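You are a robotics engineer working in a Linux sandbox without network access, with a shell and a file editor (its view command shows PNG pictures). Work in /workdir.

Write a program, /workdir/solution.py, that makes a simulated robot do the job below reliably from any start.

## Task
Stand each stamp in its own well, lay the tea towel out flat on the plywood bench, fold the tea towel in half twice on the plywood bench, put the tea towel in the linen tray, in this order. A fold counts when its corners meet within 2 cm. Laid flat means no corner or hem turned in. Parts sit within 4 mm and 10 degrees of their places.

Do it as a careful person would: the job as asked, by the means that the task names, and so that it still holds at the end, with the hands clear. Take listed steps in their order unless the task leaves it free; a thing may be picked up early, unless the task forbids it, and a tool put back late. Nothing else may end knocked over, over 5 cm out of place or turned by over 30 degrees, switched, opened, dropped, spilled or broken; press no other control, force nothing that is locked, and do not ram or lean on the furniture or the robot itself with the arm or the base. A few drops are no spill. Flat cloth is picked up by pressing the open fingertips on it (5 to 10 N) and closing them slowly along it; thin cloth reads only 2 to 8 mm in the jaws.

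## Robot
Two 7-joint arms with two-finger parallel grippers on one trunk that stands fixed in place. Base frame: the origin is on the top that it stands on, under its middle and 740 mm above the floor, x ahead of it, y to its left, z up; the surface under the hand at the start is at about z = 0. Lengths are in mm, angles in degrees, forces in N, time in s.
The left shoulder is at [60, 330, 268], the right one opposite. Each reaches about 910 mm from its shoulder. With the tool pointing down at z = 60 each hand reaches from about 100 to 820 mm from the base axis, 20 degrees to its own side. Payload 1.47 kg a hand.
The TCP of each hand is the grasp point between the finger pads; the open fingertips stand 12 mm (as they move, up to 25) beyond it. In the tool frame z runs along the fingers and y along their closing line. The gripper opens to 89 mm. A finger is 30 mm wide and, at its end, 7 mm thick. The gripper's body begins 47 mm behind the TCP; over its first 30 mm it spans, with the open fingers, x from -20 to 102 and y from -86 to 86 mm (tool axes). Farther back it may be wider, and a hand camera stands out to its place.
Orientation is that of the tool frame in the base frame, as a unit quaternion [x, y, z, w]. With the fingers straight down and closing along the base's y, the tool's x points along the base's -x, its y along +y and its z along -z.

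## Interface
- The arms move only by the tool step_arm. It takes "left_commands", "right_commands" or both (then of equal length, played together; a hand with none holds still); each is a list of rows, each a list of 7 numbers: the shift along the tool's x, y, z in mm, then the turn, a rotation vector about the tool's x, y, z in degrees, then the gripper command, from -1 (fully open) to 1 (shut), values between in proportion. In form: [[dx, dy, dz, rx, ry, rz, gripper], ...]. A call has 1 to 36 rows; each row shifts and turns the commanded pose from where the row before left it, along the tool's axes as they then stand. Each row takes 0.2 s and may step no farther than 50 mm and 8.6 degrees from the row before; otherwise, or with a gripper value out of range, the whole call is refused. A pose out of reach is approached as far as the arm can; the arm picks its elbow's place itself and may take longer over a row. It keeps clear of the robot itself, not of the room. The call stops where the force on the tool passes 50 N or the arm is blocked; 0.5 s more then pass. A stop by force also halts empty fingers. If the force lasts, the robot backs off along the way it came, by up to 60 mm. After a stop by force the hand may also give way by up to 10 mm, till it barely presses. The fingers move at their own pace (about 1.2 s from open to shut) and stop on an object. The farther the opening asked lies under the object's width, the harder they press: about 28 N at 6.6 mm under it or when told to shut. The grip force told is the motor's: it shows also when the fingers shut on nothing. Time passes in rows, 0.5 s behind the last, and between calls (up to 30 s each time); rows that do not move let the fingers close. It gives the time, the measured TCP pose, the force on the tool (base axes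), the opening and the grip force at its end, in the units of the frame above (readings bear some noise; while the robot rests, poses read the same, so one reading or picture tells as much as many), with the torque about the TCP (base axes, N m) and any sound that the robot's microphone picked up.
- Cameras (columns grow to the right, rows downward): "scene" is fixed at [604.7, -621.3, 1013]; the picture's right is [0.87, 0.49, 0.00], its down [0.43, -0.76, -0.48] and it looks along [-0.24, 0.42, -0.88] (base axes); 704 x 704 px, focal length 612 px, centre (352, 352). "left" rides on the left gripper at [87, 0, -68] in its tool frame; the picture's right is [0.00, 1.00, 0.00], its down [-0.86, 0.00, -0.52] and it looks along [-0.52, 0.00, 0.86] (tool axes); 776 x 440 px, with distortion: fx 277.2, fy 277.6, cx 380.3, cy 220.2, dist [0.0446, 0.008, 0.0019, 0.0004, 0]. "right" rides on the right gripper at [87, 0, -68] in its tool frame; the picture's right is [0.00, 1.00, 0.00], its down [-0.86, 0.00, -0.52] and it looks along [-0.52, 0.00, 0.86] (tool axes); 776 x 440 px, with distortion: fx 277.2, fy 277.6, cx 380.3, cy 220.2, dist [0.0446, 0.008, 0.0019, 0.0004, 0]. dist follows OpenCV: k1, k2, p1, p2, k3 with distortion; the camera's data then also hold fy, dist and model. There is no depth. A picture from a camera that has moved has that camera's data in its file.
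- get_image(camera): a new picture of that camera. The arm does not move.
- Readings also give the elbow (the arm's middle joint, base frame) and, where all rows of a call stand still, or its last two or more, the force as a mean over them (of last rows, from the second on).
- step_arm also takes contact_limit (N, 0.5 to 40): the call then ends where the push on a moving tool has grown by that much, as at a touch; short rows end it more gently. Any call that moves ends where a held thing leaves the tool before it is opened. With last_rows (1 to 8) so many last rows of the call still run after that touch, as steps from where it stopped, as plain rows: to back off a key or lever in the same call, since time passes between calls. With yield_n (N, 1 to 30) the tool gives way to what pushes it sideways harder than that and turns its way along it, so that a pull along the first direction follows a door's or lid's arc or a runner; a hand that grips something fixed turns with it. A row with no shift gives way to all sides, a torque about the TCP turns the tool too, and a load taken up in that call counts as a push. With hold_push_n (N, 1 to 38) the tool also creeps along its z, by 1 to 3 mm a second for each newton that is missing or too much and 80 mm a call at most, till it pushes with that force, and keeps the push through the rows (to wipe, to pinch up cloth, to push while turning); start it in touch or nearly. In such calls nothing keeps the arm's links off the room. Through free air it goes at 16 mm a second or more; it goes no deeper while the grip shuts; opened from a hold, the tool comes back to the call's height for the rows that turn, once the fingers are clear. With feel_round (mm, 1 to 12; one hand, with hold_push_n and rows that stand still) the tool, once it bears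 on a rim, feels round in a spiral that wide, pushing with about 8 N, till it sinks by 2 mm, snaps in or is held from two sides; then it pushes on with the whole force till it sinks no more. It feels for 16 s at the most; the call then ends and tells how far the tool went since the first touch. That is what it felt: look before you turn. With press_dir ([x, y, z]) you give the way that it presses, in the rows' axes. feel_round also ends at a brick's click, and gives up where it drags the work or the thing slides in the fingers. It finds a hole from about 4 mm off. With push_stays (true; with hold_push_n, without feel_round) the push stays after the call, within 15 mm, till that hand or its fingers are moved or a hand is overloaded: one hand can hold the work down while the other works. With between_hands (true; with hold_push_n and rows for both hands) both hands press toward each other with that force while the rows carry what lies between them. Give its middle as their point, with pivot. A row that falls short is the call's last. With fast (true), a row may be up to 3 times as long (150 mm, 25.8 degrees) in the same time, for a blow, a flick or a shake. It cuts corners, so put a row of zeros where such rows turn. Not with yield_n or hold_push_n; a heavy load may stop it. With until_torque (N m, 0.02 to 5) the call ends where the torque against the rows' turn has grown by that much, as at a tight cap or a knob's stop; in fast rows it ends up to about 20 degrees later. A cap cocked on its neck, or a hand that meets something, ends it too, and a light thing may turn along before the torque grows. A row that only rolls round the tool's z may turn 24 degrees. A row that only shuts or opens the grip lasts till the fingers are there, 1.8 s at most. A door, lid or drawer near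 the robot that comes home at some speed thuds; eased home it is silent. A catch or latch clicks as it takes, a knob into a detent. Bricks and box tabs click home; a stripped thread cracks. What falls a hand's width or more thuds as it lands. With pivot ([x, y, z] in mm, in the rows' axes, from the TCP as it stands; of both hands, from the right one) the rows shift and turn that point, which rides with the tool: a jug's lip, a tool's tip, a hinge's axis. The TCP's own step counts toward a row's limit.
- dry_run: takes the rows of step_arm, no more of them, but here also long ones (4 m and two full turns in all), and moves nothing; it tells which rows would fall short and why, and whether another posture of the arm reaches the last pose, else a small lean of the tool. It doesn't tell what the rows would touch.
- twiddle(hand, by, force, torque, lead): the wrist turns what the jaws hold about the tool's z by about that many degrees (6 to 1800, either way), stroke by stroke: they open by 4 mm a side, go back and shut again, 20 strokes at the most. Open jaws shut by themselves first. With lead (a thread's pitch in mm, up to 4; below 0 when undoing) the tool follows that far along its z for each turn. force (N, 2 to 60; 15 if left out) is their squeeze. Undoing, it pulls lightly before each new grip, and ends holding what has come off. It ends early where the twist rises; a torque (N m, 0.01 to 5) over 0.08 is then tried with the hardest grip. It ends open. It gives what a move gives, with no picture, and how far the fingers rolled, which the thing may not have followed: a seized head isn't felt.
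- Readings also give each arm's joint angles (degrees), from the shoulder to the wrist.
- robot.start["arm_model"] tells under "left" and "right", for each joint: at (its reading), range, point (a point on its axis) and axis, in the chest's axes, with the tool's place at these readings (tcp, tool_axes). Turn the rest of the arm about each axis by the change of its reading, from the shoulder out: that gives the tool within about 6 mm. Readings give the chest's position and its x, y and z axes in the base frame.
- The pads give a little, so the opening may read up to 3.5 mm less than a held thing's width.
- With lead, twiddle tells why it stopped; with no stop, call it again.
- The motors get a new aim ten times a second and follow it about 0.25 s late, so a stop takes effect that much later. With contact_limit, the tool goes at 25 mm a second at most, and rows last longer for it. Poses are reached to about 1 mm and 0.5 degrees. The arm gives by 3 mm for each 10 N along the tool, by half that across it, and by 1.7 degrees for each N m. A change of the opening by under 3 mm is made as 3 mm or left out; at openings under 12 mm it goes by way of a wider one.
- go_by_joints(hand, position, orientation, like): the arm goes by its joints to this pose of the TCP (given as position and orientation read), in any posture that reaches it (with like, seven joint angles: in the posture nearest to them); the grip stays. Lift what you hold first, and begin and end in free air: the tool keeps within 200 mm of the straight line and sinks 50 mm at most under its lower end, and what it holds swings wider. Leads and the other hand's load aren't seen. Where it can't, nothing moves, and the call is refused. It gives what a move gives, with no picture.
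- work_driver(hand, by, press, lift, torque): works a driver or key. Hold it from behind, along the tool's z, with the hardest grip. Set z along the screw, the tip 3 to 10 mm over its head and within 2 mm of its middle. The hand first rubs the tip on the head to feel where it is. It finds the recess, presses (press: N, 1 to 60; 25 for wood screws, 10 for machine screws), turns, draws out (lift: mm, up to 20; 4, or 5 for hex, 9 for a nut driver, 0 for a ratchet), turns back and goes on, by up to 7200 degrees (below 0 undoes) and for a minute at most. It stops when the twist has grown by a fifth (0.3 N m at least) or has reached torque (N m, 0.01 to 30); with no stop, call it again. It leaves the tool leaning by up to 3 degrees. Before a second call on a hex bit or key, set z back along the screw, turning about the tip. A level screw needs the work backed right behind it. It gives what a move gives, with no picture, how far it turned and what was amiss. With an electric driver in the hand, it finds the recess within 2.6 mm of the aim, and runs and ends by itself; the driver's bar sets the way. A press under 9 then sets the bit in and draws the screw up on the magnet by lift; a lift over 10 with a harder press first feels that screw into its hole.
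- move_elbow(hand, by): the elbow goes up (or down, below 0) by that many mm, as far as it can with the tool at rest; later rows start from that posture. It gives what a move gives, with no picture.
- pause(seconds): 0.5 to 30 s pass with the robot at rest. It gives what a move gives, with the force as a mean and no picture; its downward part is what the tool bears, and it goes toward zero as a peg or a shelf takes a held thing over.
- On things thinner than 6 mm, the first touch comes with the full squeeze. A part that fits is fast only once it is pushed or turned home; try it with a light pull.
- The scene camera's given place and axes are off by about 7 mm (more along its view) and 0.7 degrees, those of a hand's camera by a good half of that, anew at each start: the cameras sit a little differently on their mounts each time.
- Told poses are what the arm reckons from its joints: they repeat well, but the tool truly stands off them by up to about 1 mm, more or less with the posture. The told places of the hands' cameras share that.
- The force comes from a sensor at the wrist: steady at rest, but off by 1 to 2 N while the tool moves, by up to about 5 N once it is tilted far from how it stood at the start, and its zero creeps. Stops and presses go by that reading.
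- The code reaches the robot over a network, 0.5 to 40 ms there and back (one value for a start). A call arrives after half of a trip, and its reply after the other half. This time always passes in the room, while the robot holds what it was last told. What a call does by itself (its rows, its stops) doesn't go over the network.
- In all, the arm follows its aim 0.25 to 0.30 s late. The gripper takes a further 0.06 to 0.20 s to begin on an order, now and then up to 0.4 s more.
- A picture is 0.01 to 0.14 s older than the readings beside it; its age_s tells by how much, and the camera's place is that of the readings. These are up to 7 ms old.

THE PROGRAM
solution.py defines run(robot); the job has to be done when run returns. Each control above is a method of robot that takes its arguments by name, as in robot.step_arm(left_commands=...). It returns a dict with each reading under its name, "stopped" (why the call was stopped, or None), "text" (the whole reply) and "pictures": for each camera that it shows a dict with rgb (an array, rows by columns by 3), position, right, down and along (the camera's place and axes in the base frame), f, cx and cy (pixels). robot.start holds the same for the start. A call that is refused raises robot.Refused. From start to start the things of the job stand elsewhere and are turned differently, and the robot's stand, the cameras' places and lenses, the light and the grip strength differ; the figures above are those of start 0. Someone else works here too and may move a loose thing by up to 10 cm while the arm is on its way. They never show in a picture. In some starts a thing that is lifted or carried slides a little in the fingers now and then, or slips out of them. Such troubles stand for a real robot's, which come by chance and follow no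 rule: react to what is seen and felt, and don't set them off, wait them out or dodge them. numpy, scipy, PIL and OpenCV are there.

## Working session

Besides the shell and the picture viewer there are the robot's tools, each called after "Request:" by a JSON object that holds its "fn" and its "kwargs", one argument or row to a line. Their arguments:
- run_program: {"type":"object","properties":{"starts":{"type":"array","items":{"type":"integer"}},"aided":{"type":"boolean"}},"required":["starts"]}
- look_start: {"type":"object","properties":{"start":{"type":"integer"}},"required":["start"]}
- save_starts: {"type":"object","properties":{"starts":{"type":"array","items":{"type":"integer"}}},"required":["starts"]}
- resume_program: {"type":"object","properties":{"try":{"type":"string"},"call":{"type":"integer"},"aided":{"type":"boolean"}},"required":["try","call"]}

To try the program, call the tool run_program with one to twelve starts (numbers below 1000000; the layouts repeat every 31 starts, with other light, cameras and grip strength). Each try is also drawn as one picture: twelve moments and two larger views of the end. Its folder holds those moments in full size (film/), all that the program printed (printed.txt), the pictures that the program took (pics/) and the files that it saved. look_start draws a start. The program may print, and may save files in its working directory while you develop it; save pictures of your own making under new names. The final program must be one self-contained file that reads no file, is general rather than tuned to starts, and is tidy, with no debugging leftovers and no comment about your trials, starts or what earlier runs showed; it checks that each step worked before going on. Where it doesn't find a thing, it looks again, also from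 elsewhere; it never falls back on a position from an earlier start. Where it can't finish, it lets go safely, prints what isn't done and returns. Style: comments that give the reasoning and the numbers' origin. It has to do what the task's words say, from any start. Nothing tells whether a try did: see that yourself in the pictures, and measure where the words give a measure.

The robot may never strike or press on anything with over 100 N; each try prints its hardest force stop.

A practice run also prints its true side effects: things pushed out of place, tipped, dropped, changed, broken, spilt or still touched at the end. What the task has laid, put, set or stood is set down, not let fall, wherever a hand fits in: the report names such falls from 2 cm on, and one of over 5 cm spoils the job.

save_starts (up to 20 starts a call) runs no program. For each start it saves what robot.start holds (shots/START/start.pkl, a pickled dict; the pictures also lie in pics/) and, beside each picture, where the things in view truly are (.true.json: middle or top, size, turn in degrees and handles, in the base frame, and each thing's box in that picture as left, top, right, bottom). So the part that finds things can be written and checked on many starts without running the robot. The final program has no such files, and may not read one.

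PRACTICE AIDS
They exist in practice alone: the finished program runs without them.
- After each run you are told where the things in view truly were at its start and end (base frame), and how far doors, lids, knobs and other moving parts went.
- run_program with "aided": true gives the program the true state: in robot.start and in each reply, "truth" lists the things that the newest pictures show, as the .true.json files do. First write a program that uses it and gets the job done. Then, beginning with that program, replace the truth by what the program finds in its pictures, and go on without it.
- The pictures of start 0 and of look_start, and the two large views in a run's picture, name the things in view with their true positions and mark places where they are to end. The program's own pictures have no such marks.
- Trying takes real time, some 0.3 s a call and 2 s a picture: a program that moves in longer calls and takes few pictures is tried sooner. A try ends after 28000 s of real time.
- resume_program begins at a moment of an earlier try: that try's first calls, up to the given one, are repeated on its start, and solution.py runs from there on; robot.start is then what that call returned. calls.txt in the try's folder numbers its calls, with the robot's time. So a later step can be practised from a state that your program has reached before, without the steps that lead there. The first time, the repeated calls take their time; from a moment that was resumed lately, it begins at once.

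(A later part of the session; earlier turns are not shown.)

```bash
cd /workdir; cat src/50_arms.py src/70_towel.py
```

```text
# ---------------------------------------------------------------- the arms

LEFT, RIGHT = "left", "right"
SHOULDER = {LEFT: np.array([60.0, 330.0]), RIGHT: np.array([60.0, -330.0])}
SHOULDER_HEIGHT = 268.0
WRIST, WRIST_OFFSET = 247.0, 76.0  # the wrist's bend lies that far behind the TCP and beside the tool's axis
DOWN = np.diag([-1.0, 1.0, -1.0])  # the tool's axes with the fingers straight down, at yaw 0
WIDE = 89.0                        # the gripper's full opening
TIP = 24.5                         # from the TCP to the ends of nearly shut fingers
CAMERA = np.array([87.0, 0.0, -68.0])  # the hand camera in the tool's axes


class Trouble(Exception):
    """A step didn't go as planned. The caller looks again and tries anew."""


def pose(point, yaw, opening, pitch=0.0, roll=0.0):
    """A hand's pose as seven numbers that can be interpolated. The camera looks along the yaw's
    heading from behind the fingers; a pitch above 0 leans the hand over with the camera on top."""
    return np.array([*point, yaw, pitch, roll, opening], float)


def tool_axes(p):
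    return Rotation.from_euler("ZYX", p[3:6], degrees=True).as_matrix() @ DOWN


def pose_of(position, axes, about_yaw, opening):
    yaw, pitch, roll = Rotation.from_matrix(axes @ DOWN).as_euler("ZYX", degrees=True)
    return pose(position, nearest(yaw, about_yaw), opening, pitch, roll)


def changed(p, z=None, opening=None, up=0.0, back=0.0):
    """A pose at another height or opening, raised, or drawn back along the fingers."""
    p = p.copy()
    p[:3] += np.array([0, 0, up]) - back * tool_axes(p)[:, 2]
    p[2] = p[2] if z is None else z
    p[6] = p[6] if opening is None else opening
    return p


def easy_yaw(hand, point):
    """The yaw at which the wrist is in the middle of its 175 degrees to either side."""
    return bearing(np.asarray(point)[:2] - SHOULDER[hand]) - 180


def tip_pose(hand, tip, yaw, opening, lean=(0.0, 0.0), level=False):
    """The pose with the fingertips at a point. The hand's top leans by `lean` (degrees toward x and y), and
    by as much more as the arm needs: upper arm and forearm make 649 mm, the elbow folds no tighter than
    to 245 mm, and with a high wrist nearer than 300 mm it would stick out behind, at the wall.
    With `level` the hand only leans so that both fingertips stay equally high."""
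    away = tip[:2] - SHOULDER[hand]
    toward = heading(yaw) if level else unit(away) if np.linalg.norm(away) > 450 else heading(0)
    for more in sorted(range(-40, 41), key=abs):
        axes = spin(np.cross([0, 0, 1], [*lean + more * toward, 0])) @ tool_axes(pose([0, 0, 0], yaw, 0))
        wrist = tip - (TIP + WRIST) * axes[:, 2] - [*SHOULDER[hand], SHOULDER_HEIGHT]
        out, up = np.hypot(*wrist[:2]), wrist[2]
        if out > 245 + 55 * ramp(up, 0, 180) and np.hypot(out - WRIST_OFFSET, up) < 635:
            break
    return pose_of(tip - TIP * axes[:, 2] + [0, 0, 15 * abs(axes[2, 0])], axes, yaw, opening)


class Arms:
    """Both arms, moved by poses. step_arm counts from the pose last commanded, and its readings
    scatter by 0.3 mm, so that pose is kept here and only drawn a little toward each reading."""

    def __init__(self, robot):
        self.robot, self.now = robot, robot.start
        self.mount = {hand: np.zeros(6) for hand in SHOULDER}
        self.poses = {hand: self.reading(hand, self.width(hand)) for hand in SHOULDER}

    def width(self, hand):
        return self.now[hand + "_gripper_width"]

    def force(self, hand):
        return np.array(self.now[hand + "_force"], float)

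    def pose(self, hand):
        return self.poses[hand].copy()

    def tip(self, hand):
        return changed(self.pose(hand), back=-TIP)[:3]

    def reading(self, hand, opening):
        """The measured pose, with the yaw counted on through full turns as the wrist has it."""
        position = self.now[hand + "_position"]
        wrist = self.now[hand + "_joint angles"][6] * (1 if hand == LEFT else -1)
        axes = Rotation.from_quat(self.now[hand + "_orientation"]).as_matrix()
        return pose_of(position, axes, easy_yaw(hand, position) + wrist, opening)

    def step(self, paths, **options):
        """One call of step_arm. Returns None on arrival, or else why it ended early."""
        self.now = self.robot.step_arm(
            **{hand + "_commands": self.rows(hand, path) for hand, path in paths.items()}, **options)
        ended, pressing = self.now["stopped"], "hold_push_n" in options
        for hand, path in paths.items():
            off = self.reading(hand, path[-1][6]) - path[-1]
            off[3] = off[3] if abs(off[3]) < 270 else nearest(off[3], 0)
            if not (ended or pressing) and (np.linalg.norm(off[:3]) > 8 or np.abs(off[3:6]).max() > 5):
                ended = "the %s arm fell short" % hand
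            self.poses[hand] = path[-1] + off * (1.0 if ended or pressing else 0.25)
        trace(self, paths)  #DBG
        return ended

    def rows(self, hand, poses):
        here = self.pose(hand)
        position, axes, rows = here[:3], tool_axes(here), []
        for p in poses:
            shift = (p[:3] - position) @ axes
            turn = Rotation.from_matrix(axes.T @ tool_axes(p)).as_rotvec(degrees=True)
            shift *= 49.5 / max(49.5, np.linalg.norm(shift))
            turn *= 8.55 / max(8.55, np.linalg.norm(turn))
            rows.append(np.round([*shift, *turn, np.clip(1 - 2 * p[6] / WIDE, -1, 1)], 4).tolist())
            position, axes = position + axes @ shift, axes @ spin(turn)
        return rows

    def move(self, paths, step=45.0, **options):
        """Take one hand or both through lists of poses, at up to `step` mm a row.
        Returns None on arrival, or else why the move ended early."""
        count = len(next(iter(paths.values())))
        points = np.array([[self.pose(hand), *path] for hand, path in paths.items()])
        poses = []
        for i in range(count):
            change = points[:, i + 1] - points[:, i]
            rows = int(np.ceil(max(1, np.linalg.norm(change[:, :3], axis=1).max() / step,
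                                   np.abs(change[:, 3:6]).sum(1).max() / 8.4)))
            poses += [points[:, i] + change * (row + 1) / rows for row in range(rows)]
        for first in range(0, len(poses), 35):
            part = np.array(poses[first:first + 35])
            if not options:
                part = np.concatenate([part, part[-1:]])  # a row of rest lets the late arm catch up
            ended = self.step({hand: part[:, i] for i, hand in enumerate(paths)}, **options)
            if ended and not self.now["stopped"]:  # an arm that only lagged gets there with a second call
                note("     short", self.now["text"][:200].replace("\n", " "))  #DBG
                here = np.array([self.pose(hand) for hand in paths])
                part = part[np.abs(part - here)[..., :6].sum((1, 2)).argmin():]
                ended = self.step({hand: part[:, i] for i, hand in enumerate(paths)}, **options)
            if ended:
                return ended
        return None

    def raise_elbow(self, hand):
        """As the wrist turns, the elbow drifts sideways, toward the walls. At its highest it is back in line."""
        here = self.pose(hand)
        reach = (here[:3] - WRIST * tool_axes(here)[:, 2])[:2] - SHOULDER[hand]
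        aside = turned(self.now[hand + "_elbow"][:2] - SHOULDER[hand], -bearing(reach))[1]
        if abs(aside) > 50:
            before = self.now[hand + "_elbow"]  #DBG
            self.now = self.robot.move_elbow(hand=hand, by=150)
            note("     elbow", hand, int(aside), before, self.now[hand + "_elbow"], self.reading(hand, here[6]) - here, self.now["time"])  #DBG

    def go(self, paths, step=45.0):
        """A move through free air, which has to arrive."""
        for hand, path in paths.items():
            if np.abs(np.array(path) - self.pose(hand))[:, :4].max() > 90:
                self.raise_elbow(hand)
        stopped = self.move(paths, step)
        if stopped:
            raise Trouble(stopped)

    def grip(self, openings, **options):
        """Move only the fingers; such a row lasts till they are there."""
        self.step({hand: [changed(self.pose(hand), opening=opening)] for hand, opening in openings.items()},
                  **options)

    def travel(self, hand, aim, height):
        """Up to a height that clears everything, across, and down to a pose."""
        here = self.pose(hand)
        self.go({hand: [changed(here, z=max(here[2], height)), changed(aim, z=max(aim[2], height)), aim]})

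    def look(self, hand):
        """A picture of the hand's camera, in which the places of its own fingers are known."""
        view = View(self.robot.get_image(camera=hand)["pictures"][hand], self.mount[hand])
        here, half = self.pose(hand), self.width(hand) / 2
        tip = 12 + (TIP - 11.5) * np.sqrt(max(1 - (2 * half / WIDE) ** 2, 0))  # they swing on an arc
        for side in (-1, 1):
            finger = [[x, side * y, z] for x in (-15, 15) for y, z in
                      ((half, tip), (half + 9, tip), (half, -30), (half + 30, -30))]
            view.cover(here[:3] + finger @ tool_axes(here).T)
        return view


# ---------------------------------------------------------------- seeing the towel

# The towel's own axes: u along its long hems, v along its short ones, from its middle. Both faces
# bear 7 by 5 shapes, and their colour steps on by one in a row and by three in a column.
TOWEL = np.array([422.0, 302.0])
CELLS = np.array([(column, row) for column in range(7) for row in range(5)])
SPOTS = (CELLS - [3, 2]) * [56.5, 56.7]
INKS = (CELLS @ [1, 3]) % 8
INK_HUES = [(352, 15), (200, 240), (72, 149), (38, 72), (15, 38), (240, 298), (298, 352), (149, 200)]
INK_AREAS = np.array([450.0, 450, 300, 400, 450, 440, 280, 390])
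BENCH_MAP = Grid([30, -520], [760, 420], 1.5)


def disc(diameter):
    """A round kernel of that many mm on the bench's map."""
    return cv2.getStructuringElement(cv2.MORPH_ELLIPSE, (int(diameter / BENCH_MAP.step) | 1,) * 2)


def find_shapes(image):
    """The print's shapes on the bench's map: rows of x, y, colour and the share of the shape that shows."""
    hue, saturation, value = cv2.split(cv2.cvtColor(image / 255, cv2.COLOR_RGB2HSV))
    saturation *= value > 0.2
    hue -= 6 * ramp(value, 0.96, 1.0) * (hue > 25) * (hue < 72)  # glare turns orange toward yellow
    ground = cv2.morphologyEx(saturation, cv2.MORPH_OPEN, disc(34))
    ink = saturation - ground
    # Half of a shape's strength marks its true border, however blurred the picture is.
    inked = (ink > 0.5 * cv2.dilate(ink, np.ones((7, 7)))) & (ink > 0.1) & (ground < 0.33)
    found = []
    for k, (low, high) in enumerate(INK_HUES):
        mask = cv2.morphologyEx(np.uint8(inked & ((hue - low) % 360 < (high - low) % 360)),
                                cv2.MORPH_OPEN, np.ones((3, 3)))
        count, labels, boxes, middles = cv2.connectedComponentsWithStats(mask)
        for i in range(1, count):
            column, row, width, height, area = boxes[i]
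            share = area * BENCH_MAP.step ** 2 / INK_AREAS[k]
            patch = np.s_[row:row + height, column:column + width]
            strength = saturation[patch][labels[patch] == i].max()
            if 0.2 < share < 1.9 and max(width, height) < 36 and strength > (0.48 if k in (YELLOW, ORANGE) else 0.22):
                found.append((*BENCH_MAP.low + BENCH_MAP.step * middles[i, ::-1], k, share))
    return np.array(found).reshape(-1, 4)


def readings_of(shapes):
    """All pairs of a shape's number and a cell that has its colour."""
    return np.nonzero(shapes[:, 2, None] == INKS)


def label_shapes(shapes):
    """Which shape lies in each cell of the print (-1: none), however the towel is crumpled.
    Cloth doesn't stretch, which rules readings out, and where it lies smooth, neighbours keep
    their spacing, which speaks for one. A beam search takes the shapes one by one."""
    shape, cell = readings_of(shapes)
    places, shares = shapes[shape, :2], np.minimum(shapes[shape, 3] + 0.2, 1)
    apart = np.linalg.norm(places[:, None] - places, axis=-1)
    along = np.linalg.norm(SPOTS[cell][:, None] - SPOTS[cell], axis=-1)
    smooth = np.exp(-((apart - along) / 9) ** 2)
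    gain = np.outer(shares, shares) * ((along < 60) * (0.3 + 0.7 * smooth) + (along // 20 == 3) * 0.5 * smooth)
    gain -= np.maximum(apart - 1.06 * along - 10, 0) / 8
    gain[along == 0] = -99
    gaps = np.linalg.norm(shapes[:, None, :2] - shapes[:, :2], axis=-1)
    order = [int(((gaps < 90) @ np.minimum(shapes[:, 3], 1)).argmax())]
    while len(order) < len(shapes):
        gap = gaps[order].min(0) / np.minimum(shapes[:, 3], 0.8)
        gap[order] = np.inf
        order.append(int(gap.argmin()))
    scores, chosen = np.zeros(1), np.zeros((1, len(shape)))
    for i in order:
        options = np.flatnonzero(shape == i)
        scores = np.column_stack([scores[:, None] + chosen @ gain[:, options] - 0.15, scores])
        beam, option = np.unravel_index(np.argsort(-scores, axis=None)[:1500], scores.shape)
        scores, chosen = scores[beam, option], chosen[beam]
        taken = option < len(options)
        chosen[taken, options[option[taken]]] = 1
    labels = np.full(len(CELLS), -1)
    labels[cell[chosen[0] > 0]] = shape[chosen[0] > 0]
    return labels


class Sheet:
    """Where a smooth part of the towel lies; `face` is -1 where its other side is up."""

    def __init__(self, middle, yaw, face):
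        self.middle, self.yaw, self.face = np.array(middle, float), yaw, face

    def point(self, own):
        return self.middle + turned(np.multiply(own, [1, self.face]), self.yaw)

    def own(self, points):
        return turned(points - self.middle, -self.yaw) * [1, self.face]


def sheet_through(own, places, face, weights=None):
    """The sheet that best brings points in the towel's own axes to these places."""
    weights = np.ones(len(own)) if weights is None else weights
    a, b = np.multiply(own, [1, face]) @ [1, 1j], np.asarray(places) @ [1, 1j]
    a0, b0 = np.average(a, weights=weights), np.average(b, weights=weights)
    yaw = np.degrees(np.angle((weights * (b - b0) * np.conj(a - a0)).sum()))
    return Sheet([b0.real, b0.imag] - turned([a0.real, a0.imag], yaw), yaw, face)


def misses(sheet, shapes):
    """For each cell, the distance from where it should lie to the nearest shape of its colour,
    and that shape's number."""
    gaps = np.linalg.norm(sheet.point(SPOTS)[:, None] - shapes[:, :2], axis=-1)
    gaps[INKS[:, None] != shapes[:, 2]] = 999
    return gaps.min(1), gaps.argmin(1)


def find_sheet(shapes, cells, faces=(1, -1)):
    """The sheet on which most of these cells (a mask) show; None if fewer than four do."""
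    shape, cell = readings_of(shapes)
    whole = cells[cell] & (shapes[shape, 3] > 0.6)
    places, own = shapes[shape[whole], :2], SPOTS[cell[whole]]
    apart, along = (np.linalg.norm(p[:, None] - p, axis=-1) for p in (places, own))
    pairs = np.argwhere(np.triu((np.abs(apart - along) < 7) & (along > 50) & (along < 90)))
    sheets = [sheet_through(own[pair], places[pair], face) for pair in pairs for face in faces]
    sheet = max(sheets, key=lambda s: ramp(misses(s, shapes)[0][cells], 18, 4).sum(), default=None)
    for reach in (18, 12, 12):
        if sheet is None:
            break
        gaps, numbers = misses(sheet, shapes)
        near = cells & (gaps < reach) & (shapes[numbers, 3] > 0.6)
        sheet = sheet_through(SPOTS[near], shapes[numbers[near], :2], sheet.face) if near.sum() > 3 else None
    return sheet


class Sighting:
    """What one picture shows of the towel, outside some boxes that hold other things."""

    def __init__(self, view, boxes, z=2.0):
        self.image = BENCH_MAP.draw(view, view.rgb, z)
        self.hidden = ~view.shows(at_height(BENCH_MAP.xy, z))
        shapes = find_shapes(self.image)
        self.shapes = shapes[np.min([box_distance(shapes[:, :2], box) for box in boxes], 0) > 5]
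        labels = label_shapes(self.shapes) if len(self.shapes) else np.full(len(CELLS), -1)
        self.known = labels >= 0
        if self.known.sum() < 4:
            raise Trouble("the tea towel isn't in sight")
        self.places = self.shapes[labels, :2]
        self.shares = self.shapes[labels, 3] * self.known
        # The colour cast varies, so tints are measured from the cloth's own in this very picture.
        tint = self.image / (self.image.sum(-1, keepdims=True) + 1)
        tint -= np.median(BENCH_MAP.read(tint, self.places[self.known, None] + ring(8, 24, 24)), (0, 1))
        self.tinge, self.warmth = np.linalg.norm(tint, axis=-1), tint @ [1, 0, -1]

    def trace(self, front, boxes):
        """The towel's outline: the pale patch round the print, short of the bench's front edge."""
        light = self.image.max(-1)
        other = self.hidden | (BENCH_MAP.xy[..., 0] > front - 4) | (light < 0.45 * np.median(light[~self.hidden]))
        for box in boxes:
            other |= box_distance(BENCH_MAP.xy, box) < 2
        cells = (self.places[self.known] - BENCH_MAP.low) / BENCH_MAP.step
        blank = np.ones(light.shape, np.uint8)
        blank[tuple(np.int32(cells).T)] = 0
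        away = cv2.distanceTransform(blank, cv2.DIST_L2, 5) * BENCH_MAP.step  # from the nearest shape
        # Sheen makes the wood pale in places, so each part of the hem is held against the wood next to it.
        bare = np.float32((away > 70) & ~other)
        wood, weight = (cv2.GaussianBlur(np.float32(part), (0, 0), 16) for part in (self.tinge * bare, bare))
        woodiness = self.tinge / np.maximum((wood + 0.002 * np.median(self.tinge[bare > 0])) / (weight + 0.002), 0.012)
        other |= (woodiness > 0.65) | (away > 100)
        sure = cv2.morphologyEx(np.uint8((woodiness < 0.25) & (away < 70) & ~other), cv2.MORPH_OPEN, disc(7))
        # Between the sure parts, the sharpest edge decides.
        pale = np.uint8(cv2.watershed(np.uint8(self.image), np.int32(sure + 2 * other)) == 1)
        border = max(cv2.findContours(pale, cv2.RETR_EXTERNAL, cv2.CHAIN_APPROX_SIMPLE)[0],
                     key=lambda line: sum(cv2.pointPolygonTest(line, cell[::-1].copy(), False) > 0 for cell in cells))
        cloth = cv2.drawContours(np.zeros(pale.shape, np.float32), [border], 0, 1.0, cv2.FILLED)
        self.cloth = (cloth + cv2.dilate(cloth, np.ones((3, 3)))) / 2  # the watershed's line is half cloth
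        points = BENCH_MAP.low + BENCH_MAP.step * border[:, 0, ::-1]
        middle, _, yaw = cv2.minAreaRect(np.float32(points))
        yaw = nearest(yaw, 0, 90)
        self.box = np.array(middle), yaw, np.ptp(turned(points, -yaw), axis=0)
        self.whole = not (self.hidden & (cv2.dilate(cloth, disc(12)) > 0)).any()
        return self

    def front_edge(self, beyond):
        """The x at which the wood's warm tint drops most, all along the bench."""
        warmth = self.warmth[:, ~self.hidden[BENCH_MAP.xy[:, 0, 0] > beyond].any(0)]
        drop = np.percentile(cv2.blur(warmth[:-6] - warmth[6:], (1, 5)), 60, axis=1)
        ahead = BENCH_MAP.xy[3:-3, 0, 0]
        return float(ahead[(drop * (ahead > beyond)).argmax()])

    def reach(self, point, direction, half=10.0):
        """How far the cloth goes on from a point, on a strip to both sides of a ray."""
        steps = np.arange(-24.5, 70)
        strip = point + steps[:, None, None] * direction + np.linspace(-half, half, 7)[:, None] * turned(direction, 90)
        return float(np.percentile(BENCH_MAP.read(self.cloth, strip).sum(0), 65)) - 25

    def corner(self, guess, u, v):
        """The outline's corner near a guess; u and v point outward along its two hems."""
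        inner = guess - 20 * (u + v)
        for way in (u, v, u, v):
            inner = inner + way * (self.reach(inner, way) - 20)
        return inner + 20 * (u + v)

    def box_corner(self, ahead, left):
        """A corner of the outline, by the signs of its side."""
        middle, yaw, size = self.box
        return self.corner(middle + turned(size / 2 * [ahead, left], yaw),
                           ahead * heading(yaw), left * heading(yaw + 90))

    def patch(self, column, row):
        """The sheet through the shapes round a cell, if they lie smooth; else None."""
        cells = (np.abs(CELLS - [column, row]).max(1) <= 1) & (self.shares > 0.6)
        if cells.sum() < 3 or np.ptp(CELLS[cells], axis=0).min() == 0:
            return None
        own, places = SPOTS[cells], self.places[cells]
        error, sheet = min(((np.linalg.norm(sheet.point(own) - places, axis=1).max(), sheet) for sheet in
                            (sheet_through(own, places, face) for face in (1, -1))), key=lambda pair: pair[0])
        return sheet if error < 9 else None

    def lack(self, column, row):
        """By how much the margin outside a shape at the border falls short of its full width."""
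        sheet, cell = self.patch(column, row), 5 * column + row
        if sheet is None or self.shares[cell] < 0.6:
            return np.inf
        margin = (TOWEL / 2 - np.abs(SPOTS[cell])) * np.sign(SPOTS[cell]) * [column in (0, 6), row in (0, 4)]
        ways = [way for way in (margin, margin * [1, 0], margin * [0, 1]) if way.any()]
        return max(np.linalg.norm(way) - self.reach(self.places[cell], unit(sheet.point(way) - sheet.middle),
                                                    2.0 if way.all() else 10.0) for way in ways)

    def flatness(self):
        """The worst fault of a towel that should lie flat, in mm: of a margin, or of the print's spacing."""
        if self.shares.min() < 0.6:
            return np.inf
        places = self.places.reshape(7, 5, 2)
        steps = np.concatenate([np.linalg.norm(np.diff(places, axis=axis), axis=-1).ravel() for axis in (0, 1)])
        return max(SPOTS[1, 1] - SPOTS[0, 1] - steps.min(),
                   *[self.lack(*cell) for cell in CELLS if cell[0] in (0, 6) or cell[1] in (0, 4)])


TRAY_SIZE, TRAY_RIM, TRAY_FLOOR = (285.0, 215.0), 25.0, 4.0


def spot_tray(view, around, span):
    """The tray's box within `span` mm of a place, and how clearly it shows: white within its rim,
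    wood outside."""
    grid = Grid(np.subtract(around, span + 198), np.add(around, span + 199), 3.0)
    hue, saturation, value = cv2.split(cv2.cvtColor(grid.draw(view, view.rgb, TRAY_RIM) / 255, cv2.COLOR_RGB2HSV))
    wood = np.median(saturation[(hue > 15) & (hue < 60) & (saturation > 0.2)])
    white = np.float32((1 - 2 * ramp(saturation / wood, 0.45, 0.75)) * (value > 0.3))
    cells = np.stack(np.mgrid[-66:67, -66:67], -1) * grid.step

    def likeness(yaw):
        outside = box_distance(cells, ([0, 0], yaw, TRAY_SIZE))
        pattern = np.float32(np.clip(-outside / 3, -1, 1) * np.where(np.abs(outside) < 15, 1, 0.1 * (outside < 0)))
        score = cv2.matchTemplate(white, pattern, cv2.TM_CCORR) / np.abs(pattern).sum()
        row, column = np.unravel_index(score.argmax(), score.shape)
        return float(score.max()), tuple(grid.xy[row + 66, column + 66]), yaw

    best = max(likeness(yaw) for yaw in range(-90, 90, 5))
    score, middle, yaw = max(likeness(best[2] + turn) for turn in range(-3, 4))
    return (np.array(middle), yaw, TRAY_SIZE), score
```

```bash
cd /workdir; cat src/80_fold.py src/90_main.py
```

```text
# ---------------------------------------------------------------- handling the towel

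SIDE = {LEFT: 1, RIGHT: -1}
PARKED = {LEFT: pose([400, 220, 300], -240, WIDE), RIGHT: pose([380, -430, 380], -200, WIDE)}
LAYER = 1.8          # thickness of the cloth
HEM_GAP = 7.0        # air between the outer finger and a hem, for errors of measuring
CORNER_INSET = 17.0  # half a finger's width, and a little more


class Cloth:
    """The hands on cloth: taking it up, leading it and letting it go."""

    def __init__(self, arms):
        self.arms, self.yaws, self.bar = arms, {}, 0.0

    @staticmethod
    def way_up(hand, start):
        """Poses that lead off the cloth, then up and away from the robot, where the elbows have room."""
        x, y, z = changed(start, back=-TIP)[:3]
        return [changed(start, up=30 * (z < 30))] + [
            tip_pose(hand, np.array([max(x, ahead), y, max(z, height)]), start[3], start[6])
            for ahead, height in ((200, 90), (360, 190))]

    def park(self, hands):
        """Out of the way; one after the other where one stands ahead of the other."""
        ways = {hand: self.way_up(hand, self.arms.pose(hand)) + [PARKED[hand]] for hand in hands
                if np.abs(self.arms.pose(hand) - PARKED[hand]).max() > 10}
        if len(ways) > 1 and self.tips()[0, 1] - self.tips()[1, 1] > 180:
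            return self.arms.go(ways)
        for hand in sorted(ways, key=lambda one: -ways[one][0][0]):
            self.arms.go({hand: ways[hand]})

    def press(self, grips):
        """Set the open fingertips on the cloth, and press with 7 N."""
        self.park([hand for hand in SHOULDER if hand not in grips or len(grips) > 1])
        for hand in sorted(grips, key=lambda one: grips[one][0]):
            self.arms.go({hand: self.way_up(hand, grips[hand])[::-1]})
        self.arms.move({hand: [changed(grip, up=2)] for hand, grip in grips.items()}, 6.0, contact_limit=5)
        self.arms.step({hand: [self.arms.pose(hand)] * 3 for hand in grips}, hold_push_n=7)
        self.yaws = {hand: grip[3] for hand, grip in grips.items()}
        self.bar = bearing(grips[LEFT] - grips[RIGHT]) if len(grips) > 1 else 0.0

    def check_hold(self, least):
        snap(self.arms, "pinched", list(self.yaws)[0])  #DBG
        say("w", *[self.arms.width(hand) for hand in self.yaws])  #DBG
        if min(self.arms.width(hand) for hand in self.yaws) < least:
            raise Trouble("the fingers didn't get hold of the tea towel")

    def take_ridges(self, points, yaws):
        """Gather 45 mm of cloth into a ridge; that works anywhere on the towel."""
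        self.press({hand: tip_pose(hand, at_height(points[hand], 0.0), yaws[hand], 45, level=True) for hand in points})
        self.arms.grip({hand: 0.0 for hand in points}, hold_push_n=7)
        self.check_hold(1.0)

    def take_edges(self, points, outward, yaws, layers):
        """Take the cloth by its very edge at these points, so that no flap is left to turn in. The inner
        finger stays where it pins the cloth, and the outer one, leaning down to the bench, sweeps the
        edge up against it."""
        bite, scoop = X["bite"][layers], X["scoop"][layers]
        opening = bite + HEM_GAP
        self.press({hand: tip_pose(hand, at_height(points[hand] + outward * (HEM_GAP - opening / 2), 0.0),
                                   yaws[hand], opening, scoop * outward, level=True) for hand in points})
        openings = [*np.linspace(opening, 0, int(opening / 4) + 1)[1:], 0, 0]
        self.arms.step({hand: [changed(self.arms.pose(hand), opening=left) - [*outward * (opening - left) / 2, 0, 0, 0, 0, 0]
                               for left in openings] for hand in points}, hold_push_n=7)
        self.check_hold(1.0)
        return bite

    def tips(self):
        return np.array([self.arms.tip(hand)[:2] for hand in (LEFT, RIGHT)])

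    def lead(self, stations, step=20.0, **options):
        """Lead two held points through stations: both places, their height and, if wanted, the hands' leans.
        The hands turn with the line between them. If one loses its hold, the other still lays its part down."""
        paths = {LEFT: [], RIGHT: []}
        for places, z, *leans in stations:
            turn = nearest(bearing(places[0] - places[1]) - self.bar, 0)
            self.bar += turn
            for i, hand in enumerate(paths):
                self.yaws[hand] += turn
                paths[hand].append(tip_pose(hand, at_height(places[i], z), self.yaws[hand], 0.0,
                                            leans[0][i] if leans else np.zeros(2)))
        if not options:
            for hand in paths:
                self.arms.raise_elbow(hand)
        ended = self.arms.move(paths, step, **options)
        if ended and not options:
            raise Trouble(ended)

    def let_go(self, outward):
        """Open a little, brush the edge that was held outward, and draw the fingers off."""
        hands = list(self.yaws)
        snap(self.arms, "laid", hands[0])  #DBG
        self.arms.grip({hand: 26.0 for hand in hands})
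        paths = {}
        for hand in hands:
            aside = self.arms.pose(hand) + [*X["sweep"] * outward, 0, 0, 0, 0, 0]
            paths[hand] = [aside, changed(aside, back=40)]
        self.arms.move(paths, 10.0)
        snap(self.arms, "open", hands[0])  #DBG
        self.yaws = {}

    def give_up_hold(self, place):
        """After a mishap: draw what is still held down onto the bench at a place, open, and rise."""
        hands = list(self.yaws)
        tips = np.array([self.arms.tip(hand) for hand in hands])
        if any(self.arms.width(hand) > 1 for hand in hands) and tips[:, 2].max() > 55:
            ends = at_height(tips[:, :2] - tips[:, :2].mean(0) + place, 25.0)
            self.arms.move({hand: [tip_pose(hand, tip + (end - tip) * share + [0, 0, up], self.arms.pose(hand)[3], 0.0)
                                   for share, up in ((0.5, 40), (1, 0))] for hand, tip, end in zip(hands, tips, ends)}, 20.0)
        if hands:
            self.arms.grip({hand: 40.0 for hand in hands})
            self.arms.move({hand: [changed(self.arms.pose(hand), back=40)] for hand in hands}, 15.0)
        self.yaws = {}


def share_out(pair, end):
    """Which hand takes which of two points, with which yaw, so that they can go on to lie side by side
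    round `end`. The cameras face away from each other, unless there is room for one between the hands."""
    span, options = np.linalg.norm(pair[0] - pair[1]), []
    for left, right in (pair, pair[::-1]):
        points, bar = {LEFT: left, RIGHT: right}, bearing(left - right)
        turn = nearest(90 - bar, 0)
        for inward in (None, LEFT, RIGHT) if span > 215 else (None,):
            cost, yaws = abs(turn) / 60 + max(abs(turn) - 125, 0) + 0.2 * bool(inward), {}
            for hand, point in points.items():
                first, last = easy_yaw(hand, point), easy_yaw(hand, end + [0, SIDE[hand] * span / 2])
                yaws[hand] = nearest(bar + 180 * ((hand == LEFT) != (hand == inward)), (first + last - turn) / 2)
                wrist = max(abs(yaws[hand] - first), abs(yaws[hand] + turn - last))
                lean = tip_pose(hand, at_height(point, 0.0), yaws[hand], 0, level=True)[4]
                cost += max(wrist - 155, 0) + wrist / 200 + abs(lean) / 8
            options.append((cost, points, yaws))
    return min(options, key=lambda option: option[0])[1:]


def pair_at(middle, deg, span):
    return middle + np.outer([0.5, -0.5], span * heading(deg))


class TowelJob:
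    """Both hands spread the towel and fold it twice, and the right one puts it in the tray."""

    def __init__(self, arms, boxes):
        self.arms, self.cloth, self.boxes = arms, Cloth(arms), boxes
        self.tray, self.front, self.tugs = None, None, 0
        self.board_side = min((middle + turned(rectangle(*size), yaw))[:, 1].min() for middle, yaw, size in boxes)

    # ---- looking

    def look_down(self, hand, point, yaw, height=480.0):
        """A picture from above a point; at 480 mm it takes in the whole towel."""
        aim = pose([0, 0, height - 90], yaw, WIDE, 16)
        aim[:2] = point - 20 * heading(yaw) - (tool_axes(aim) @ CAMERA)[:2]
        self.arms.go({hand: [aim]})
        return self.arms.look(hand)

    def look(self, point, tag, ahead=390.0, height=480.0):
        """The towel, sought round a point and then to either side of it."""
        self.cloth.park([LEFT, RIGHT])
        seen, y = None, point[1]
        for step in (-150, 300, -150, 0):
            view = self.look_down(LEFT, np.array([ahead, np.clip(y, -230, 130)]), -270, height)
            tw(tag, mount=self.arms.mount[LEFT], top=point)  #DBG
            try:
                seen = Sighting(view, self.boxes)
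            except Trouble:
                y += step
                continue
            self.front = self.front or seen.front_edge(self.boxes[0][0][0] + BOARD_SIZE[0] / 2 + 10)
            if seen.trace(self.front, self.boxes + [self.tray]).whole or abs(seen.box[0][1] - y) < 15:
                break
            y = seen.box[0][1]
        if seen is None:
            raise Trouble("the tea towel wasn't found")
        return seen

    def find_tray(self):
        self.cloth.park([LEFT, RIGHT])
        place = np.array([400.0, -400.0]) if self.tray is None else self.tray[0]
        for shift in ([0, 0], [0, -120], [60, 100]):
            box, score = spot_tray(self.look_down(RIGHT, place + shift, -90), place + shift, 160)
            t = TRUTH.get("linen tray"); note("tray", box, score, t and box[0] - (t.get("top") or t["centre"])[:2]); remember(tag="tray")  #DBG
            if score > 0.6:
                self.tray = box
                return
        raise Trouble("the linen tray wasn't found")

    def lane(self):
        """The middle of the place for the flat towel: between board and tray, and as far ahead as the
        bench and the arms allow. The hands need room at its right hem."""
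        tray_side = (self.tray[0] + turned(rectangle(*TRAY_SIZE), self.tray[1]))[:, 1].max()
        y = min(max(-40, tray_side + TOWEL[1] / 2 + 40), self.board_side - TOWEL[1] / 2 - 10)
        return np.array([min(self.front - 26, 575) - TOWEL[0] / 2, y])

    # ---- spreading

    def turn_over(self, length, span=None):
        """Lift the held end till the towel hangs free, and draw it back onto the bench over the front
        edge. A hem that would curl under catches on that edge and is stripped out flat."""
        lane, tips = self.lane(), self.cloth.tips()
        start, bar, held = tips.mean(0), self.cloth.bar, np.linalg.norm(tips[0] - tips[1])
        edge, turn, top = np.array([self.front, lane[1]]), nearest(90 - bar, 0), length + 10
        self.cloth.lead([(pair_at(start + (edge - [40, 0] - start) * way, bar + turn * turning, held), z) for way, turning, z in
                         ((0, 0, 40), (0.1, 0.3, top * 0.35), (0.3, 0.65, top * 0.7), (0.6, 0.9, top * 0.92), (1, 1, top))], 30.0)
        if span:  # pleats between the hands are drawn out till the hem is taut
            self.cloth.lead([(pair_at(edge - [40, 0], 90, span), top)], 5.0, contact_limit=3)
            held = np.linalg.norm(np.subtract(*self.cloth.tips())) - 6
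        way = length + self.front - lane[0] - TOWEL[0] / 2
        self.cloth.lead([(pair_at(edge - [back, 0], 90, held), z) for back, z in
                         ((-30, top), (-30, top - 5), (-30, top - 75), (80, top - 130), (way - 130, 70), (way - 40, 16), (way, 6))])
        self.cloth.let_go(heading(180))

    def clean_end(self, seen):
        """The two corners of the far end, and the way outward, if both lie flat; else None."""
        column = max((0, 6), key=lambda c: np.mean([*seen.places[seen.known & (abs(CELLS[:, 0] - c) < 2), 0], 0]))
        if max(seen.lack(column, row) for row in (0, 4)) > 12:
            return None
        points, ways = [], []
        for row in (0, 4):
            sheet, signs = seen.patch(column, row), np.sign(SPOTS[5 * column + row])
            u, v = (sheet.point(signs * axis) - sheet.middle for axis in np.eye(2))
            points.append(seen.corner(sheet.point(signs * TOWEL / 2), u, v) - CORNER_INSET * v)
            ways.append(u)
        outward = turned(unit(points[0] - points[1]), 90)
        outward *= np.sign(outward @ ways[0])
        on_bench = max(point[0] for point in points) < self.front - 8
        taut = np.linalg.norm(points[0] - points[1]) > TOWEL[1] - 2 * CORNER_INSET - 25
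        return (points, outward) if on_bench and taut and outward[0] > 0.5 else None

    def open_column(self, seen):
        """The two ends of a column near a short hem that lies open to view; or None."""
        shown, options = seen.shares.reshape(7, 5) > 0.5, []
        for column, inner in ((0, 1), (6, 5), (1, 2), (5, 4)):
            ends = seen.places[[5 * column, 5 * column + 4]]
            if (shown[[column, inner]][:, [0, 4]].all() and np.linalg.norm(ends[0] - ends[1]) > 175
                    and ends[:, 1].max() < self.board_side - 15):
                outward = unit(ends[0] - ends[1])
                options.append((shown[[column, inner]].sum() + ends[:, 0].mean() / 100,
                                [ends[0] + 15 * outward, ends[1] - 15 * outward], 5 * column))
        return max(options, key=lambda option: option[0], default=[None] * 3)[1:]

    def tug(self, seen):
        """Draw a corner toward where it belongs, seen from the smoothest part; that opens the pleats."""
        sheet = find_sheet(seen.shapes, np.ones(len(CELLS), bool))
        middle, options = seen.places[seen.known].mean(0), []
        for corner in rectangle(*TOWEL):
            cell = np.where(seen.shares > 0.4, np.linalg.norm(SPOTS - corner, axis=1), np.inf).argmin()
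            place = seen.places[cell]
            pull = sheet.point(SPOTS[cell]) - place if sheet else 120 * unit(place - middle)
            hidden = (seen.shares[CELLS[:, 1] == CELLS[cell, 1]] < 0.5).sum()
            options.append((min(np.linalg.norm(pull), 140) + 20 * hidden - np.linalg.norm(SPOTS[cell] - corner), place, pull))
        _, place, pull = sorted(options, key=lambda option: -option[0])[self.tugs // 2 % 4]
        self.tugs += 1
        way = unit(pull)
        end = np.clip(place + way * np.clip(np.linalg.norm(pull), 70, 140), [150, -300], [self.front - 40, self.board_side - 25])
        hand = LEFT if place[1] > -200 else RIGHT
        yaw = nearest(bearing(way) + 90, easy_yaw(hand, place), 180)
        self.cloth.take_ridges({hand: place}, {hand: yaw})
        self.arms.go({hand: [tip_pose(hand, at_height(place + (end - place) * share, z), yaw, 0)
                             for share, z in ((0, 30), (0.3, 80), (0.8, 70), (1, 14))]}, 20.0)
        self.cloth.let_go(np.zeros(2))

    def spread(self):
        """Work on the towel till it lies flat. Returns the sighting that shows it so."""
        point = np.array([400.0, -80.0])
        for _ in range(9):
            seen = self.look(point, "S")
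            lane, t = self.lane(), TRUTH.get("tea towel")
            say("flat?", round(seen.flatness(), 1), t and t["lies_open"])  #DBG
            if seen.flatness() < 12 and np.linalg.norm(seen.box[0] - lane) < 40:
                X["flips"] -= 1  #DBG
                if X["flips"] < 0:  #DBG
                    return seen
            end, (pair, cell) = self.clean_end(seen), self.open_column(seen)
            if end:
                points, yaws = share_out(end[0], lane - [TOWEL[0] / 2, 0])
                self.turn_over(TOWEL[0] - self.cloth.take_edges(points, end[1], yaws, 1))
            elif pair:
                self.cloth.take_ridges(*share_out(pair, lane - [150, 0]))
                self.turn_over(TOWEL[0] / 2 + abs(SPOTS[cell, 0]) - 15, 280)
            else:
                self.tug(seen)
                point = seen.box[0]
                continue
            point = lane
        raise Trouble("the tea towel couldn't be laid flat")

    # ---- folding

    def fold_over(self, targets, layers, leans=np.zeros((2, 2)), aim_anew=None):
        """Carry the held edge over to two places. On a path like a roof, the part in the air hangs
        straight down, and so nothing pulls at the part that lies."""
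        starts = self.cloth.tips()
        top = np.linalg.norm(targets - starts, axis=1).mean() / 2
        self.cloth.lead([(starts + (targets - starts) * share, 6 + top * z, leans * share)
                         for share, z in ((0.02, 0.1), (0.2, 0.45), (0.4, 0.85), (0.5, 0.92))], 15.0)
        targets = aim_anew(targets) if aim_anew else targets
        low = 2 * layers * LAYER + 3
        self.cloth.lead([(starts + (targets - starts) * share, low + top * z, leans * min(1, share + 0.2))
                         for share, z in ((0.6, 0.85), (0.8, 0.45), (0.96, 0.1), (1, 0))], 15.0)
        self.cloth.let_go(unit((targets - starts).mean(0)))

    def fold_once(self, seen):
        """The far hem goes onto the near one. Before that it is drawn ahead till the near hem is 265 mm
        from the robot, which gives the hands room for the second fold."""
        far, near = (np.array([seen.box_corner(ahead, left) for left in (1, -1)]) for ahead in (1, -1))
        inward = np.outer([-1, 1], unit(far[0] - far[1])) * CORNER_INSET
        outward = turned(unit(far[0] - far[1]), -90)
        bar = bearing(far[0] - far[1])
        bite = self.cloth.take_edges(dict(zip(SIDE, far + inward)), outward,
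                                     {LEFT: nearest(bar + 180, -90), RIGHT: nearest(bar, -270)}, 1)
        along = unit((far - near).mean(0))
        drag = along * max(265 - near[:, 0].mean(), 0)
        self.cloth.lead([(self.cloth.tips() + drag * share, 8) for share in (0, 1)], 12.0)

        def held_places(corners):
            return pair_at(corners.mean(0) + along * bite, bearing(corners[0] - corners[1]),
                           np.linalg.norm(np.subtract(*self.cloth.tips())))

        def aim_anew(targets):
            view = self.arms.look(LEFT)
            tw("apex", mount=self.arms.mount[LEFT], top=near.mean(0) + drag)  #DBG
            half = Sighting(view, self.boxes).trace(targets[:, 0].mean() + 130, self.boxes + [self.tray])
            corners = np.array([half.corner(corner, -along, side * turned(along, 90))
                                for corner, side in zip(near + drag, (1, -1))])
            note("apex", corners, corners - near - drag)  #DBG
            return held_places(corners) if np.abs(corners - near - drag).max() < 25 else targets

        self.fold_over(held_places(near + drag), 1, aim_anew=aim_anew)

    def fold_again(self, seen):
        """The right side goes onto the left one. The right hand is the nearer; as it comes under the
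        left forearm, it leans out of its way."""
        right, left = (np.array([seen.box_corner(ahead, side) for ahead in (1, -1)]) for side in (-1, 1))
        bar = bearing(right[0] - right[1])
        inward = np.outer([-1, 1], heading(bar)) * CORNER_INSET
        bite = self.cloth.take_edges(dict(zip(SIDE, right + inward)), heading(bar - 90),
                                     {LEFT: nearest(bar + 180, -180), RIGHT: nearest(bar, 0)}, 2)
        across = unit((left - right).mean(0))
        targets = pair_at(left.mean(0) - across * bite, bearing(left[0] - left[1]),
                          np.linalg.norm(np.subtract(*self.cloth.tips())))
        self.fold_over(targets, 2, np.array([[8.0, 0.0], [-6.0, -18.0]]))

    def put_in_tray(self, seen):
        """Take the packet by the middle of a folded edge, and lay it into the tray."""
        middle, yaw, size = seen.box
        way = -90 if X["carry"] == "spine" else 0
        outward, depth = heading(yaw + way), size[1 if way else 0]
        edge = middle + outward * (seen.reach(middle + outward * (depth / 2 - 20), outward, 20) + depth / 2 - 20)
        hold = nearest(yaw + way - 90, -150)
        bite = self.cloth.take_edges({RIGHT: edge}, outward, {RIGHT: hold}, 4)
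        start, ahead, top = self.arms.tip(RIGHT)[:2], heading(self.tray[1] + way), depth - bite + TRAY_RIM + 20
        end, turn = self.tray[0] + ahead * (depth / 2 - bite), self.tray[1] - yaw
        hang = end - ahead * (depth - bite + 35)

        def lead(stations):
            self.arms.go({RIGHT: [tip_pose(RIGHT, at_height(place, z), hold + turn * share, 0) for place, z, share in stations]}, 15.0)

        lead([(start, 30, 0), (start - outward * depth * 0.3, top * 0.6, 0), (start - outward * depth * 0.5, top, 0), (hang, top, 1)])
        snap(self.arms, "hang", "scene")  #DBG
        lead([(hang, top - 25, 1), (hang + ahead * 30, top - 45, 1), (end - ahead * 12, 30, 1), (end, TRAY_FLOOR + 4 * LAYER + 4, 1)])
        self.cloth.let_go(np.zeros(2))

    def run(self):
        self.find_tray()
        stage = 0
        for _ in range(6):
            try:
                if stage == 0:
                    seen = self.spread()
                    self.fold_once(seen)
                    stage = 1
                if stage == 1:
                    seen = self.look(self.lane(), "F1")
                    say("F1", np.int32(seen.box[2]), gaps())  #DBG
                    self.fold_again(seen)
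                    stage = 2
                seen = self.look(self.lane(), "F2")
                say("F2", np.int32(seen.box[2]), gaps())  #DBG
                self.put_in_tray(seen)
                self.cloth.park([LEFT, RIGHT])  #DBG
                self.look_down(RIGHT, self.tray[0], -90); tw("T", top=self.tray[0]); say("T", gaps())  #DBG
                return
            except Trouble as trouble:
                say("TROUBLE", str(trouble)[:90]); snap(self.arms, "trouble", "scene")  #DBG
                self.cloth.give_up_hold(self.lane() - [120, 0])


def job(robot):
    arms = Arms(robot)
    arms.go({hand: [PARKED[hand]] for hand in PARKED})
    stamps = StampJob(arms)
    X.update(VAR.get(ident(robot), {}))
    if X.get("stamps"):
        stamps.run()
    else:
        stamps.find_holder()
    towel = TowelJob(arms, [stamps.board, stamps.holder.box])
    if not X.get("stamps"): towel.board_side = min(towel.board_side, min((t.get('centre') or t['top'])[1] for n, t in TRUTH.items() if n.endswith(' stamp')) - 45)
    towel.run()


def run(robot):
    robot = Spy(robot)  #DBG
    try: return job(robot)  #DBG
    finally: robot.save()  #DBG
    job(robot)
```

```bash
cd /workdir; cat x2/e4.py; cat vw.py rel.py mk.py
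```

```text
def e_take(self,points,outward,yaws,layers):
    w,tail=X['w'],-4;grips={}
    for hand in points:
        p,o,yaw=points[hand],outward,yaws[hand]
        if X.get('along'):
            grips[hand]=tip_pose(hand,at_height(p-o*3,0.0),nearest(bearing(o),-180,180),w,level=True)
        else: grips[hand]=tip_pose(hand,at_height(p-o*(tail+w/2),0.0),yaw,w,np.degrees(min(layers,3)*1.8/w)*o,level=True)
    self.press(grips)
    self.arms.grip({hand:0.0 for hand in points},hold_push_n=7)
    note("EXP grip",X['name'],[self.arms.width(h) for h in points])
    self.check_hold(1.0)
    return 18 if X.get('along') else w-18
def e_let_go(self,outward):
    w,sweep,z=X['rel'];hands=list(self.yaws)
    note("EXP laid",[self.arms.width(h) for h in hands],[np.int32(self.arms.tip(h)).tolist() for h in hands])
    self.laid={h:(self.arms.tip(h)[:2],self.yaws[h]) for h in hands}
    snap(self.arms,"laid",hands[0])
    if z and np.any(outward): self.arms.move({h:[changed(self.arms.pose(h),up=z)] for h in hands})
    lift={h:abs(tool_axes(self.arms.pose(h))[2,1])*w/2 for h in hands}
    self.arms.step({h:[changed(self.arms.pose(h),opening=w*k/5,up=lift[h]*k/5*X.get('comp',0)) for k in (1,2,3,4,5,5,5)] for h in hands});paths={}
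    for hand in hands:
        aside=self.arms.pose(hand)+[*sweep*outward,0,0,0,0,0]
        paths[hand]=[aside,changed(aside,up=30)]
    self.arms.move(paths,10.0);snap(self.arms,"open",hands[0]);self.yaws={}
def iron(self,outward,force,rows):
    A=self.arms;g={h:tip_pose(h,at_height(p-outward*15,0.0),y,3,level=True) for h,(p,y) in self.laid.items()}
    A.go({h:[changed(g[h],up=40),changed(g[h],up=15)] for h in g});A.move({h:[changed(g[h],up=1)] for h in g},6.0,contact_limit=4)
    A.step({h:[A.pose(h)]*3 for h in g},hold_push_n=4)
    A.step({h:[changed(A.pose(h),opening=o)+[*outward*o/2,0,0,0,0,0] for o in (6,12,18,24,30,36,38,38,38)] for h in g},hold_push_n=4)
    A.step({h:[A.pose(h)]*rows for h in g},hold_push_n=force);snap(A,"iron",LEFT)
    A.move({h:[changed(A.pose(h),up=35)] for h in g},12.0);note("EXP iron",force,rows);snap(A,"ironed",LEFT)
def check_hold(self,least):
    snap(self.arms,"pinched",list(self.yaws)[0])
    if min(self.arms.width(h) for h in self.yaws)<least: raise Trouble("no hold")
Cloth.take_edges=e_take;Cloth.let_go=e_let_go;Cloth.check_hold=check_hold
CY=dict(c17=dict(w=38,inset=17),c45=dict(w=38,inset=45),i17=dict(w=38,inset=17,iron=1),al=dict(w=40,inset=36,along=1,rel=(36,22,0)),c32=dict(w=38,inset=32))
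def setup(name,**k):
    global CORNER_INSET
    X.update(dict(along=0,iron=0,rel=(26,18,0),comp=0),name=name);X.update(k);CORNER_INSET=X.get('inset',17)
def fold_near(self,seen):
    far,near=(np.array([seen.box_corner(a,l) for l in (1,-1)]) for a in (1,-1))
    bar=bearing(near[0]-near[1]);inward=np.outer([-1,1],heading(bar))*CORNER_INSET
    bite=self.cloth.take_edges(dict(zip(SIDE,near+inward)),heading(bar+90),{LEFT:nearest(bar,-270),RIGHT:nearest(bar+180,-90)},1) if 0 else self.cloth.take_edges(dict(zip(SIDE,near+inward)),heading(bar+90),{LEFT:nearest(bar,-270),RIGHT:nearest(bar,-270)},1)
    along=unit((far-near).mean(0));note("EXP aim",far.tolist())
    self.fold_over(pair_at(far.mean(0)-along*bite,bearing(far[0]-far[1]),np.linalg.norm(np.subtract(*self.cloth.tips()))),1,np.array([along*X['lean']]*2))
def fold_far(self,seen):
    far,near=(np.array([seen.box_corner(a,l) for l in (1,-1)]) for a in (1,-1))
    bar=bearing(far[0]-far[1]);inward=np.outer([-1,1],heading(bar))*CORNER_INSET
    bite=self.cloth.take_edges(dict(zip(SIDE,far+inward)),heading(bar-90),{LEFT:nearest(bar,-270),RIGHT:nearest(bar,-270)},1)
    along=unit((far-near).mean(0));drag=along*max(265-near[:,0].mean(),0)
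    self.cloth.lead([(self.cloth.tips()+drag*share,8) for share in (0,1)],12.0);snap(self.arms,"dragged",LEFT)
    c=np.array(TRUTH['tea towel']['own_corners'])[:,:2];near=np.array([c[np.linalg.norm(c-p-drag,axis=1).argmin()] for p in near])
    self.fold_over(pair_at(near.mean(0)+along*bite,bearing(near[0]-near[1]),np.linalg.norm(np.subtract(*self.cloth.tips()))),1)
def fold2(self,seen,cornerend):
    right,left=(np.array([seen.box_corner(a,s) for a in (1,-1)]) for s in (-1,1))
    bar=bearing(right[0]-right[1]);ins=np.array([CORNER_INSET,20] if cornerend==0 else [20,CORNER_INSET])
    bite=self.cloth.take_edges(dict(zip(SIDE,right+np.outer([-1,1]*ins,heading(bar)))),heading(bar-90),{LEFT:nearest(bar+180,-180),RIGHT:nearest(bar,0)},2)
    across=unit((left-right).mean(0));span=np.linalg.norm(np.subtract(*self.cloth.tips()));d=unit(left[0]-left[1])
    mid=left[cornerend]+d*(ins[cornerend]+span/2)*[-1,1][cornerend]
    self.fold_over(pair_at(mid-across*bite,bearing(d),span),2,np.array([[8.0,0.0],[-6.0,-18.0]]))
def e_run(self):
    self.find_tray();point=np.array([400.0,-80.0]);todo=list(X['seq']);setup('dirty',rel=(30,0,0))
    for n in range(8):
        try:
            seen=self.look(point,"S");lane,t=self.lane(),TRUTH.get("tea towel");sh=find_sheet(seen.shapes,np.ones(35,bool))
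            note("EXP seen",round(seen.flatness(),1),t and (t["lies_open"],gaps()),sh and (sh.face,round(sh.yaw)),lane,self.front)
            if not todo: break
            setup(todo[0],**CY[todo[0]]);end,(pair,cell)=self.clean_end(seen),self.open_column(seen)
            if end:
                todo.pop(0);points,yaws=share_out(end[0],lane-[TOWEL[0]/2,0])
                self.turn_over(TOWEL[0]-self.cloth.take_edges(points,end[1],yaws,1))
                if X['iron']: iron(self.cloth,heading(180),5,3);iron(self.cloth,heading(180),20,35)
            elif pair:
                note("EXP dirty",cell);setup('dirty',rel=(30,0,0))
                self.cloth.take_ridges(*share_out(pair,lane-[150,0]))
                self.turn_over(TOWEL[0]/2+abs(SPOTS[cell,0])-10,280)
            else:
                note("EXP tug");setup('tug',rel=(30,0,0));self.tug(seen);point=seen.box[0];continue
            point=lane
        except Trouble as trouble:
            note("EXP trouble",str(trouble)[:80]);self.cloth.give_up_hold(self.lane()-[120,0])
    if seen.known.sum()<32: return
    try:
        d,ins,w,rel,lean=X['f1'];setup('F1%s%d'%(d,ins),inset=ins,w=w,rel=rel,lean=lean,comp=1);(fold_far if d=='far' else fold_near)(self,seen)
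        seen=self.look(self.lane(),"F1",520,420);say("EXP F1",np.int32(seen.box[2]),gaps())
        ins,w,rel=X['f2'];setup('F2_%d'%ins,inset=ins,w=w,rel=rel,comp=0);fold2(self,seen,int(d=='far'))
        seen=self.look(self.lane()+[0,70],"F2",540,380);say("EXP F2",np.int32(seen.box[2]),gaps())
        X['carry'],w=X['t'];setup('T'+X['carry'],w=w,rel=(30,0,0));self.put_in_tray(seen)
        self.cloth.park([LEFT,RIGHT]);self.look_down(RIGHT,self.tray[0],-90);tw("T",top=self.tray[0]);say("EXP T",gaps())
    except Trouble as trouble:
        say("EXP trouble",str(trouble)[:80]);snap(self.arms,"trouble","scene");self.cloth.give_up_hold(self.lane())
TowelJob.run=e_run
# vw.py run start [tags...] : montage of the logged pictures
from dev import *
from t6 import top
def tile(l,W=388):
    v=View(l['pic'],l.get('mount',np.zeros(6)))
    if 'top' in l:
        t=l['truth'].get('tea towel');im=top(v,l['pic'],np.array(l['top']),np.array([250,200]),400/W*1.0,marks=t['own_corners'] if t else ())
    else:
        im=np.ascontiguousarray(l['pic']['rgb'][...,::-1])
        if l['cam']!='scene': im=np.ascontiguousarray(im[:,168:608])
        im=cv2.resize(im,(W,W),interpolation=cv2.INTER_AREA)
    cv2.putText(im,f"{l.get('tag')} {l['cam'][0]}",(3,14),0,.5,(255,0,0));return im
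if __name__=='__main__':
    r=int(sys.argv[1]);tags=sys.argv[4:];n=int(sys.argv[3]);ims=[]
    for s in sys.argv[2].split(','):
        for l in load(r,int(s)):
            if l.get('tag') and (not tags or l['tag'] in tags or l['tag']+l['cam'][0] in tags):
                im=tile(l,min(388,1600//n));cv2.putText(im,s,(3,30),0,.5,(255,0,0));ims.append(im)
    mont(ims,n,'v/a.jpg')
import sys,re; sys.path.insert(0,'/workdir')
from dev import *
from t6 import top
want=[a.split(',') for a in sys.argv[2:]];r=int(sys.argv[1]);ims=[]
for s,g,*k in want:
    N=open(f'/workdir/runs/{r:03d}_start{s}/notes.txt').read();L=load(r,int(s))
    m=list(re.finditer('EXP grip '+g.replace('.',' '),N))[int(k[0]) if k else 0]
    ids=[int(x) for x in re.findall(r'pic (\d+)',N[m.end():])[:4]]
    for i in ids:
        l=L[i]
        if 'mount' in l:
            v=View(l['pic'],l['mount']);c=np.array(l['truth']['tea towel']['own_corners']);n=c[np.argsort(c[:,0])[:2],:2].mean(0)
            im=top(v,l['pic'],n+[40,0],np.array([90,180]),0.62,marks=c);im=cv2.resize(im,(560,280))
        else: im=cv2.resize(np.ascontiguousarray(l['pic']['rgb'][...,::-1])[60:340,240:520],(280,280))
        cv2.putText(im,f"{s} {g} {l.get('tag')}",(3,14),0,.5,(255,0,0));ims.append(im)
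rows=[np.hstack(ims[i:i+4]) for i in range(0,len(ims),4)]
W=max(r.shape[1] for r in rows);cv2.imwrite('/workdir/v/a.jpg',np.vstack([np.pad(r,((0,0),(0,W-r.shape[1]),(0,0))) for r in rows]))
import subprocess,py_compile
def mk(exp,V):
    open('/workdir/solution.py','w').write(subprocess.getoutput(f'cat /workdir/src/*.py /workdir/x2/ident.py {exp}')+'\nVAR=%r\n'%V);py_compile.compile('/workdir/solution.py',doraise=True)
```

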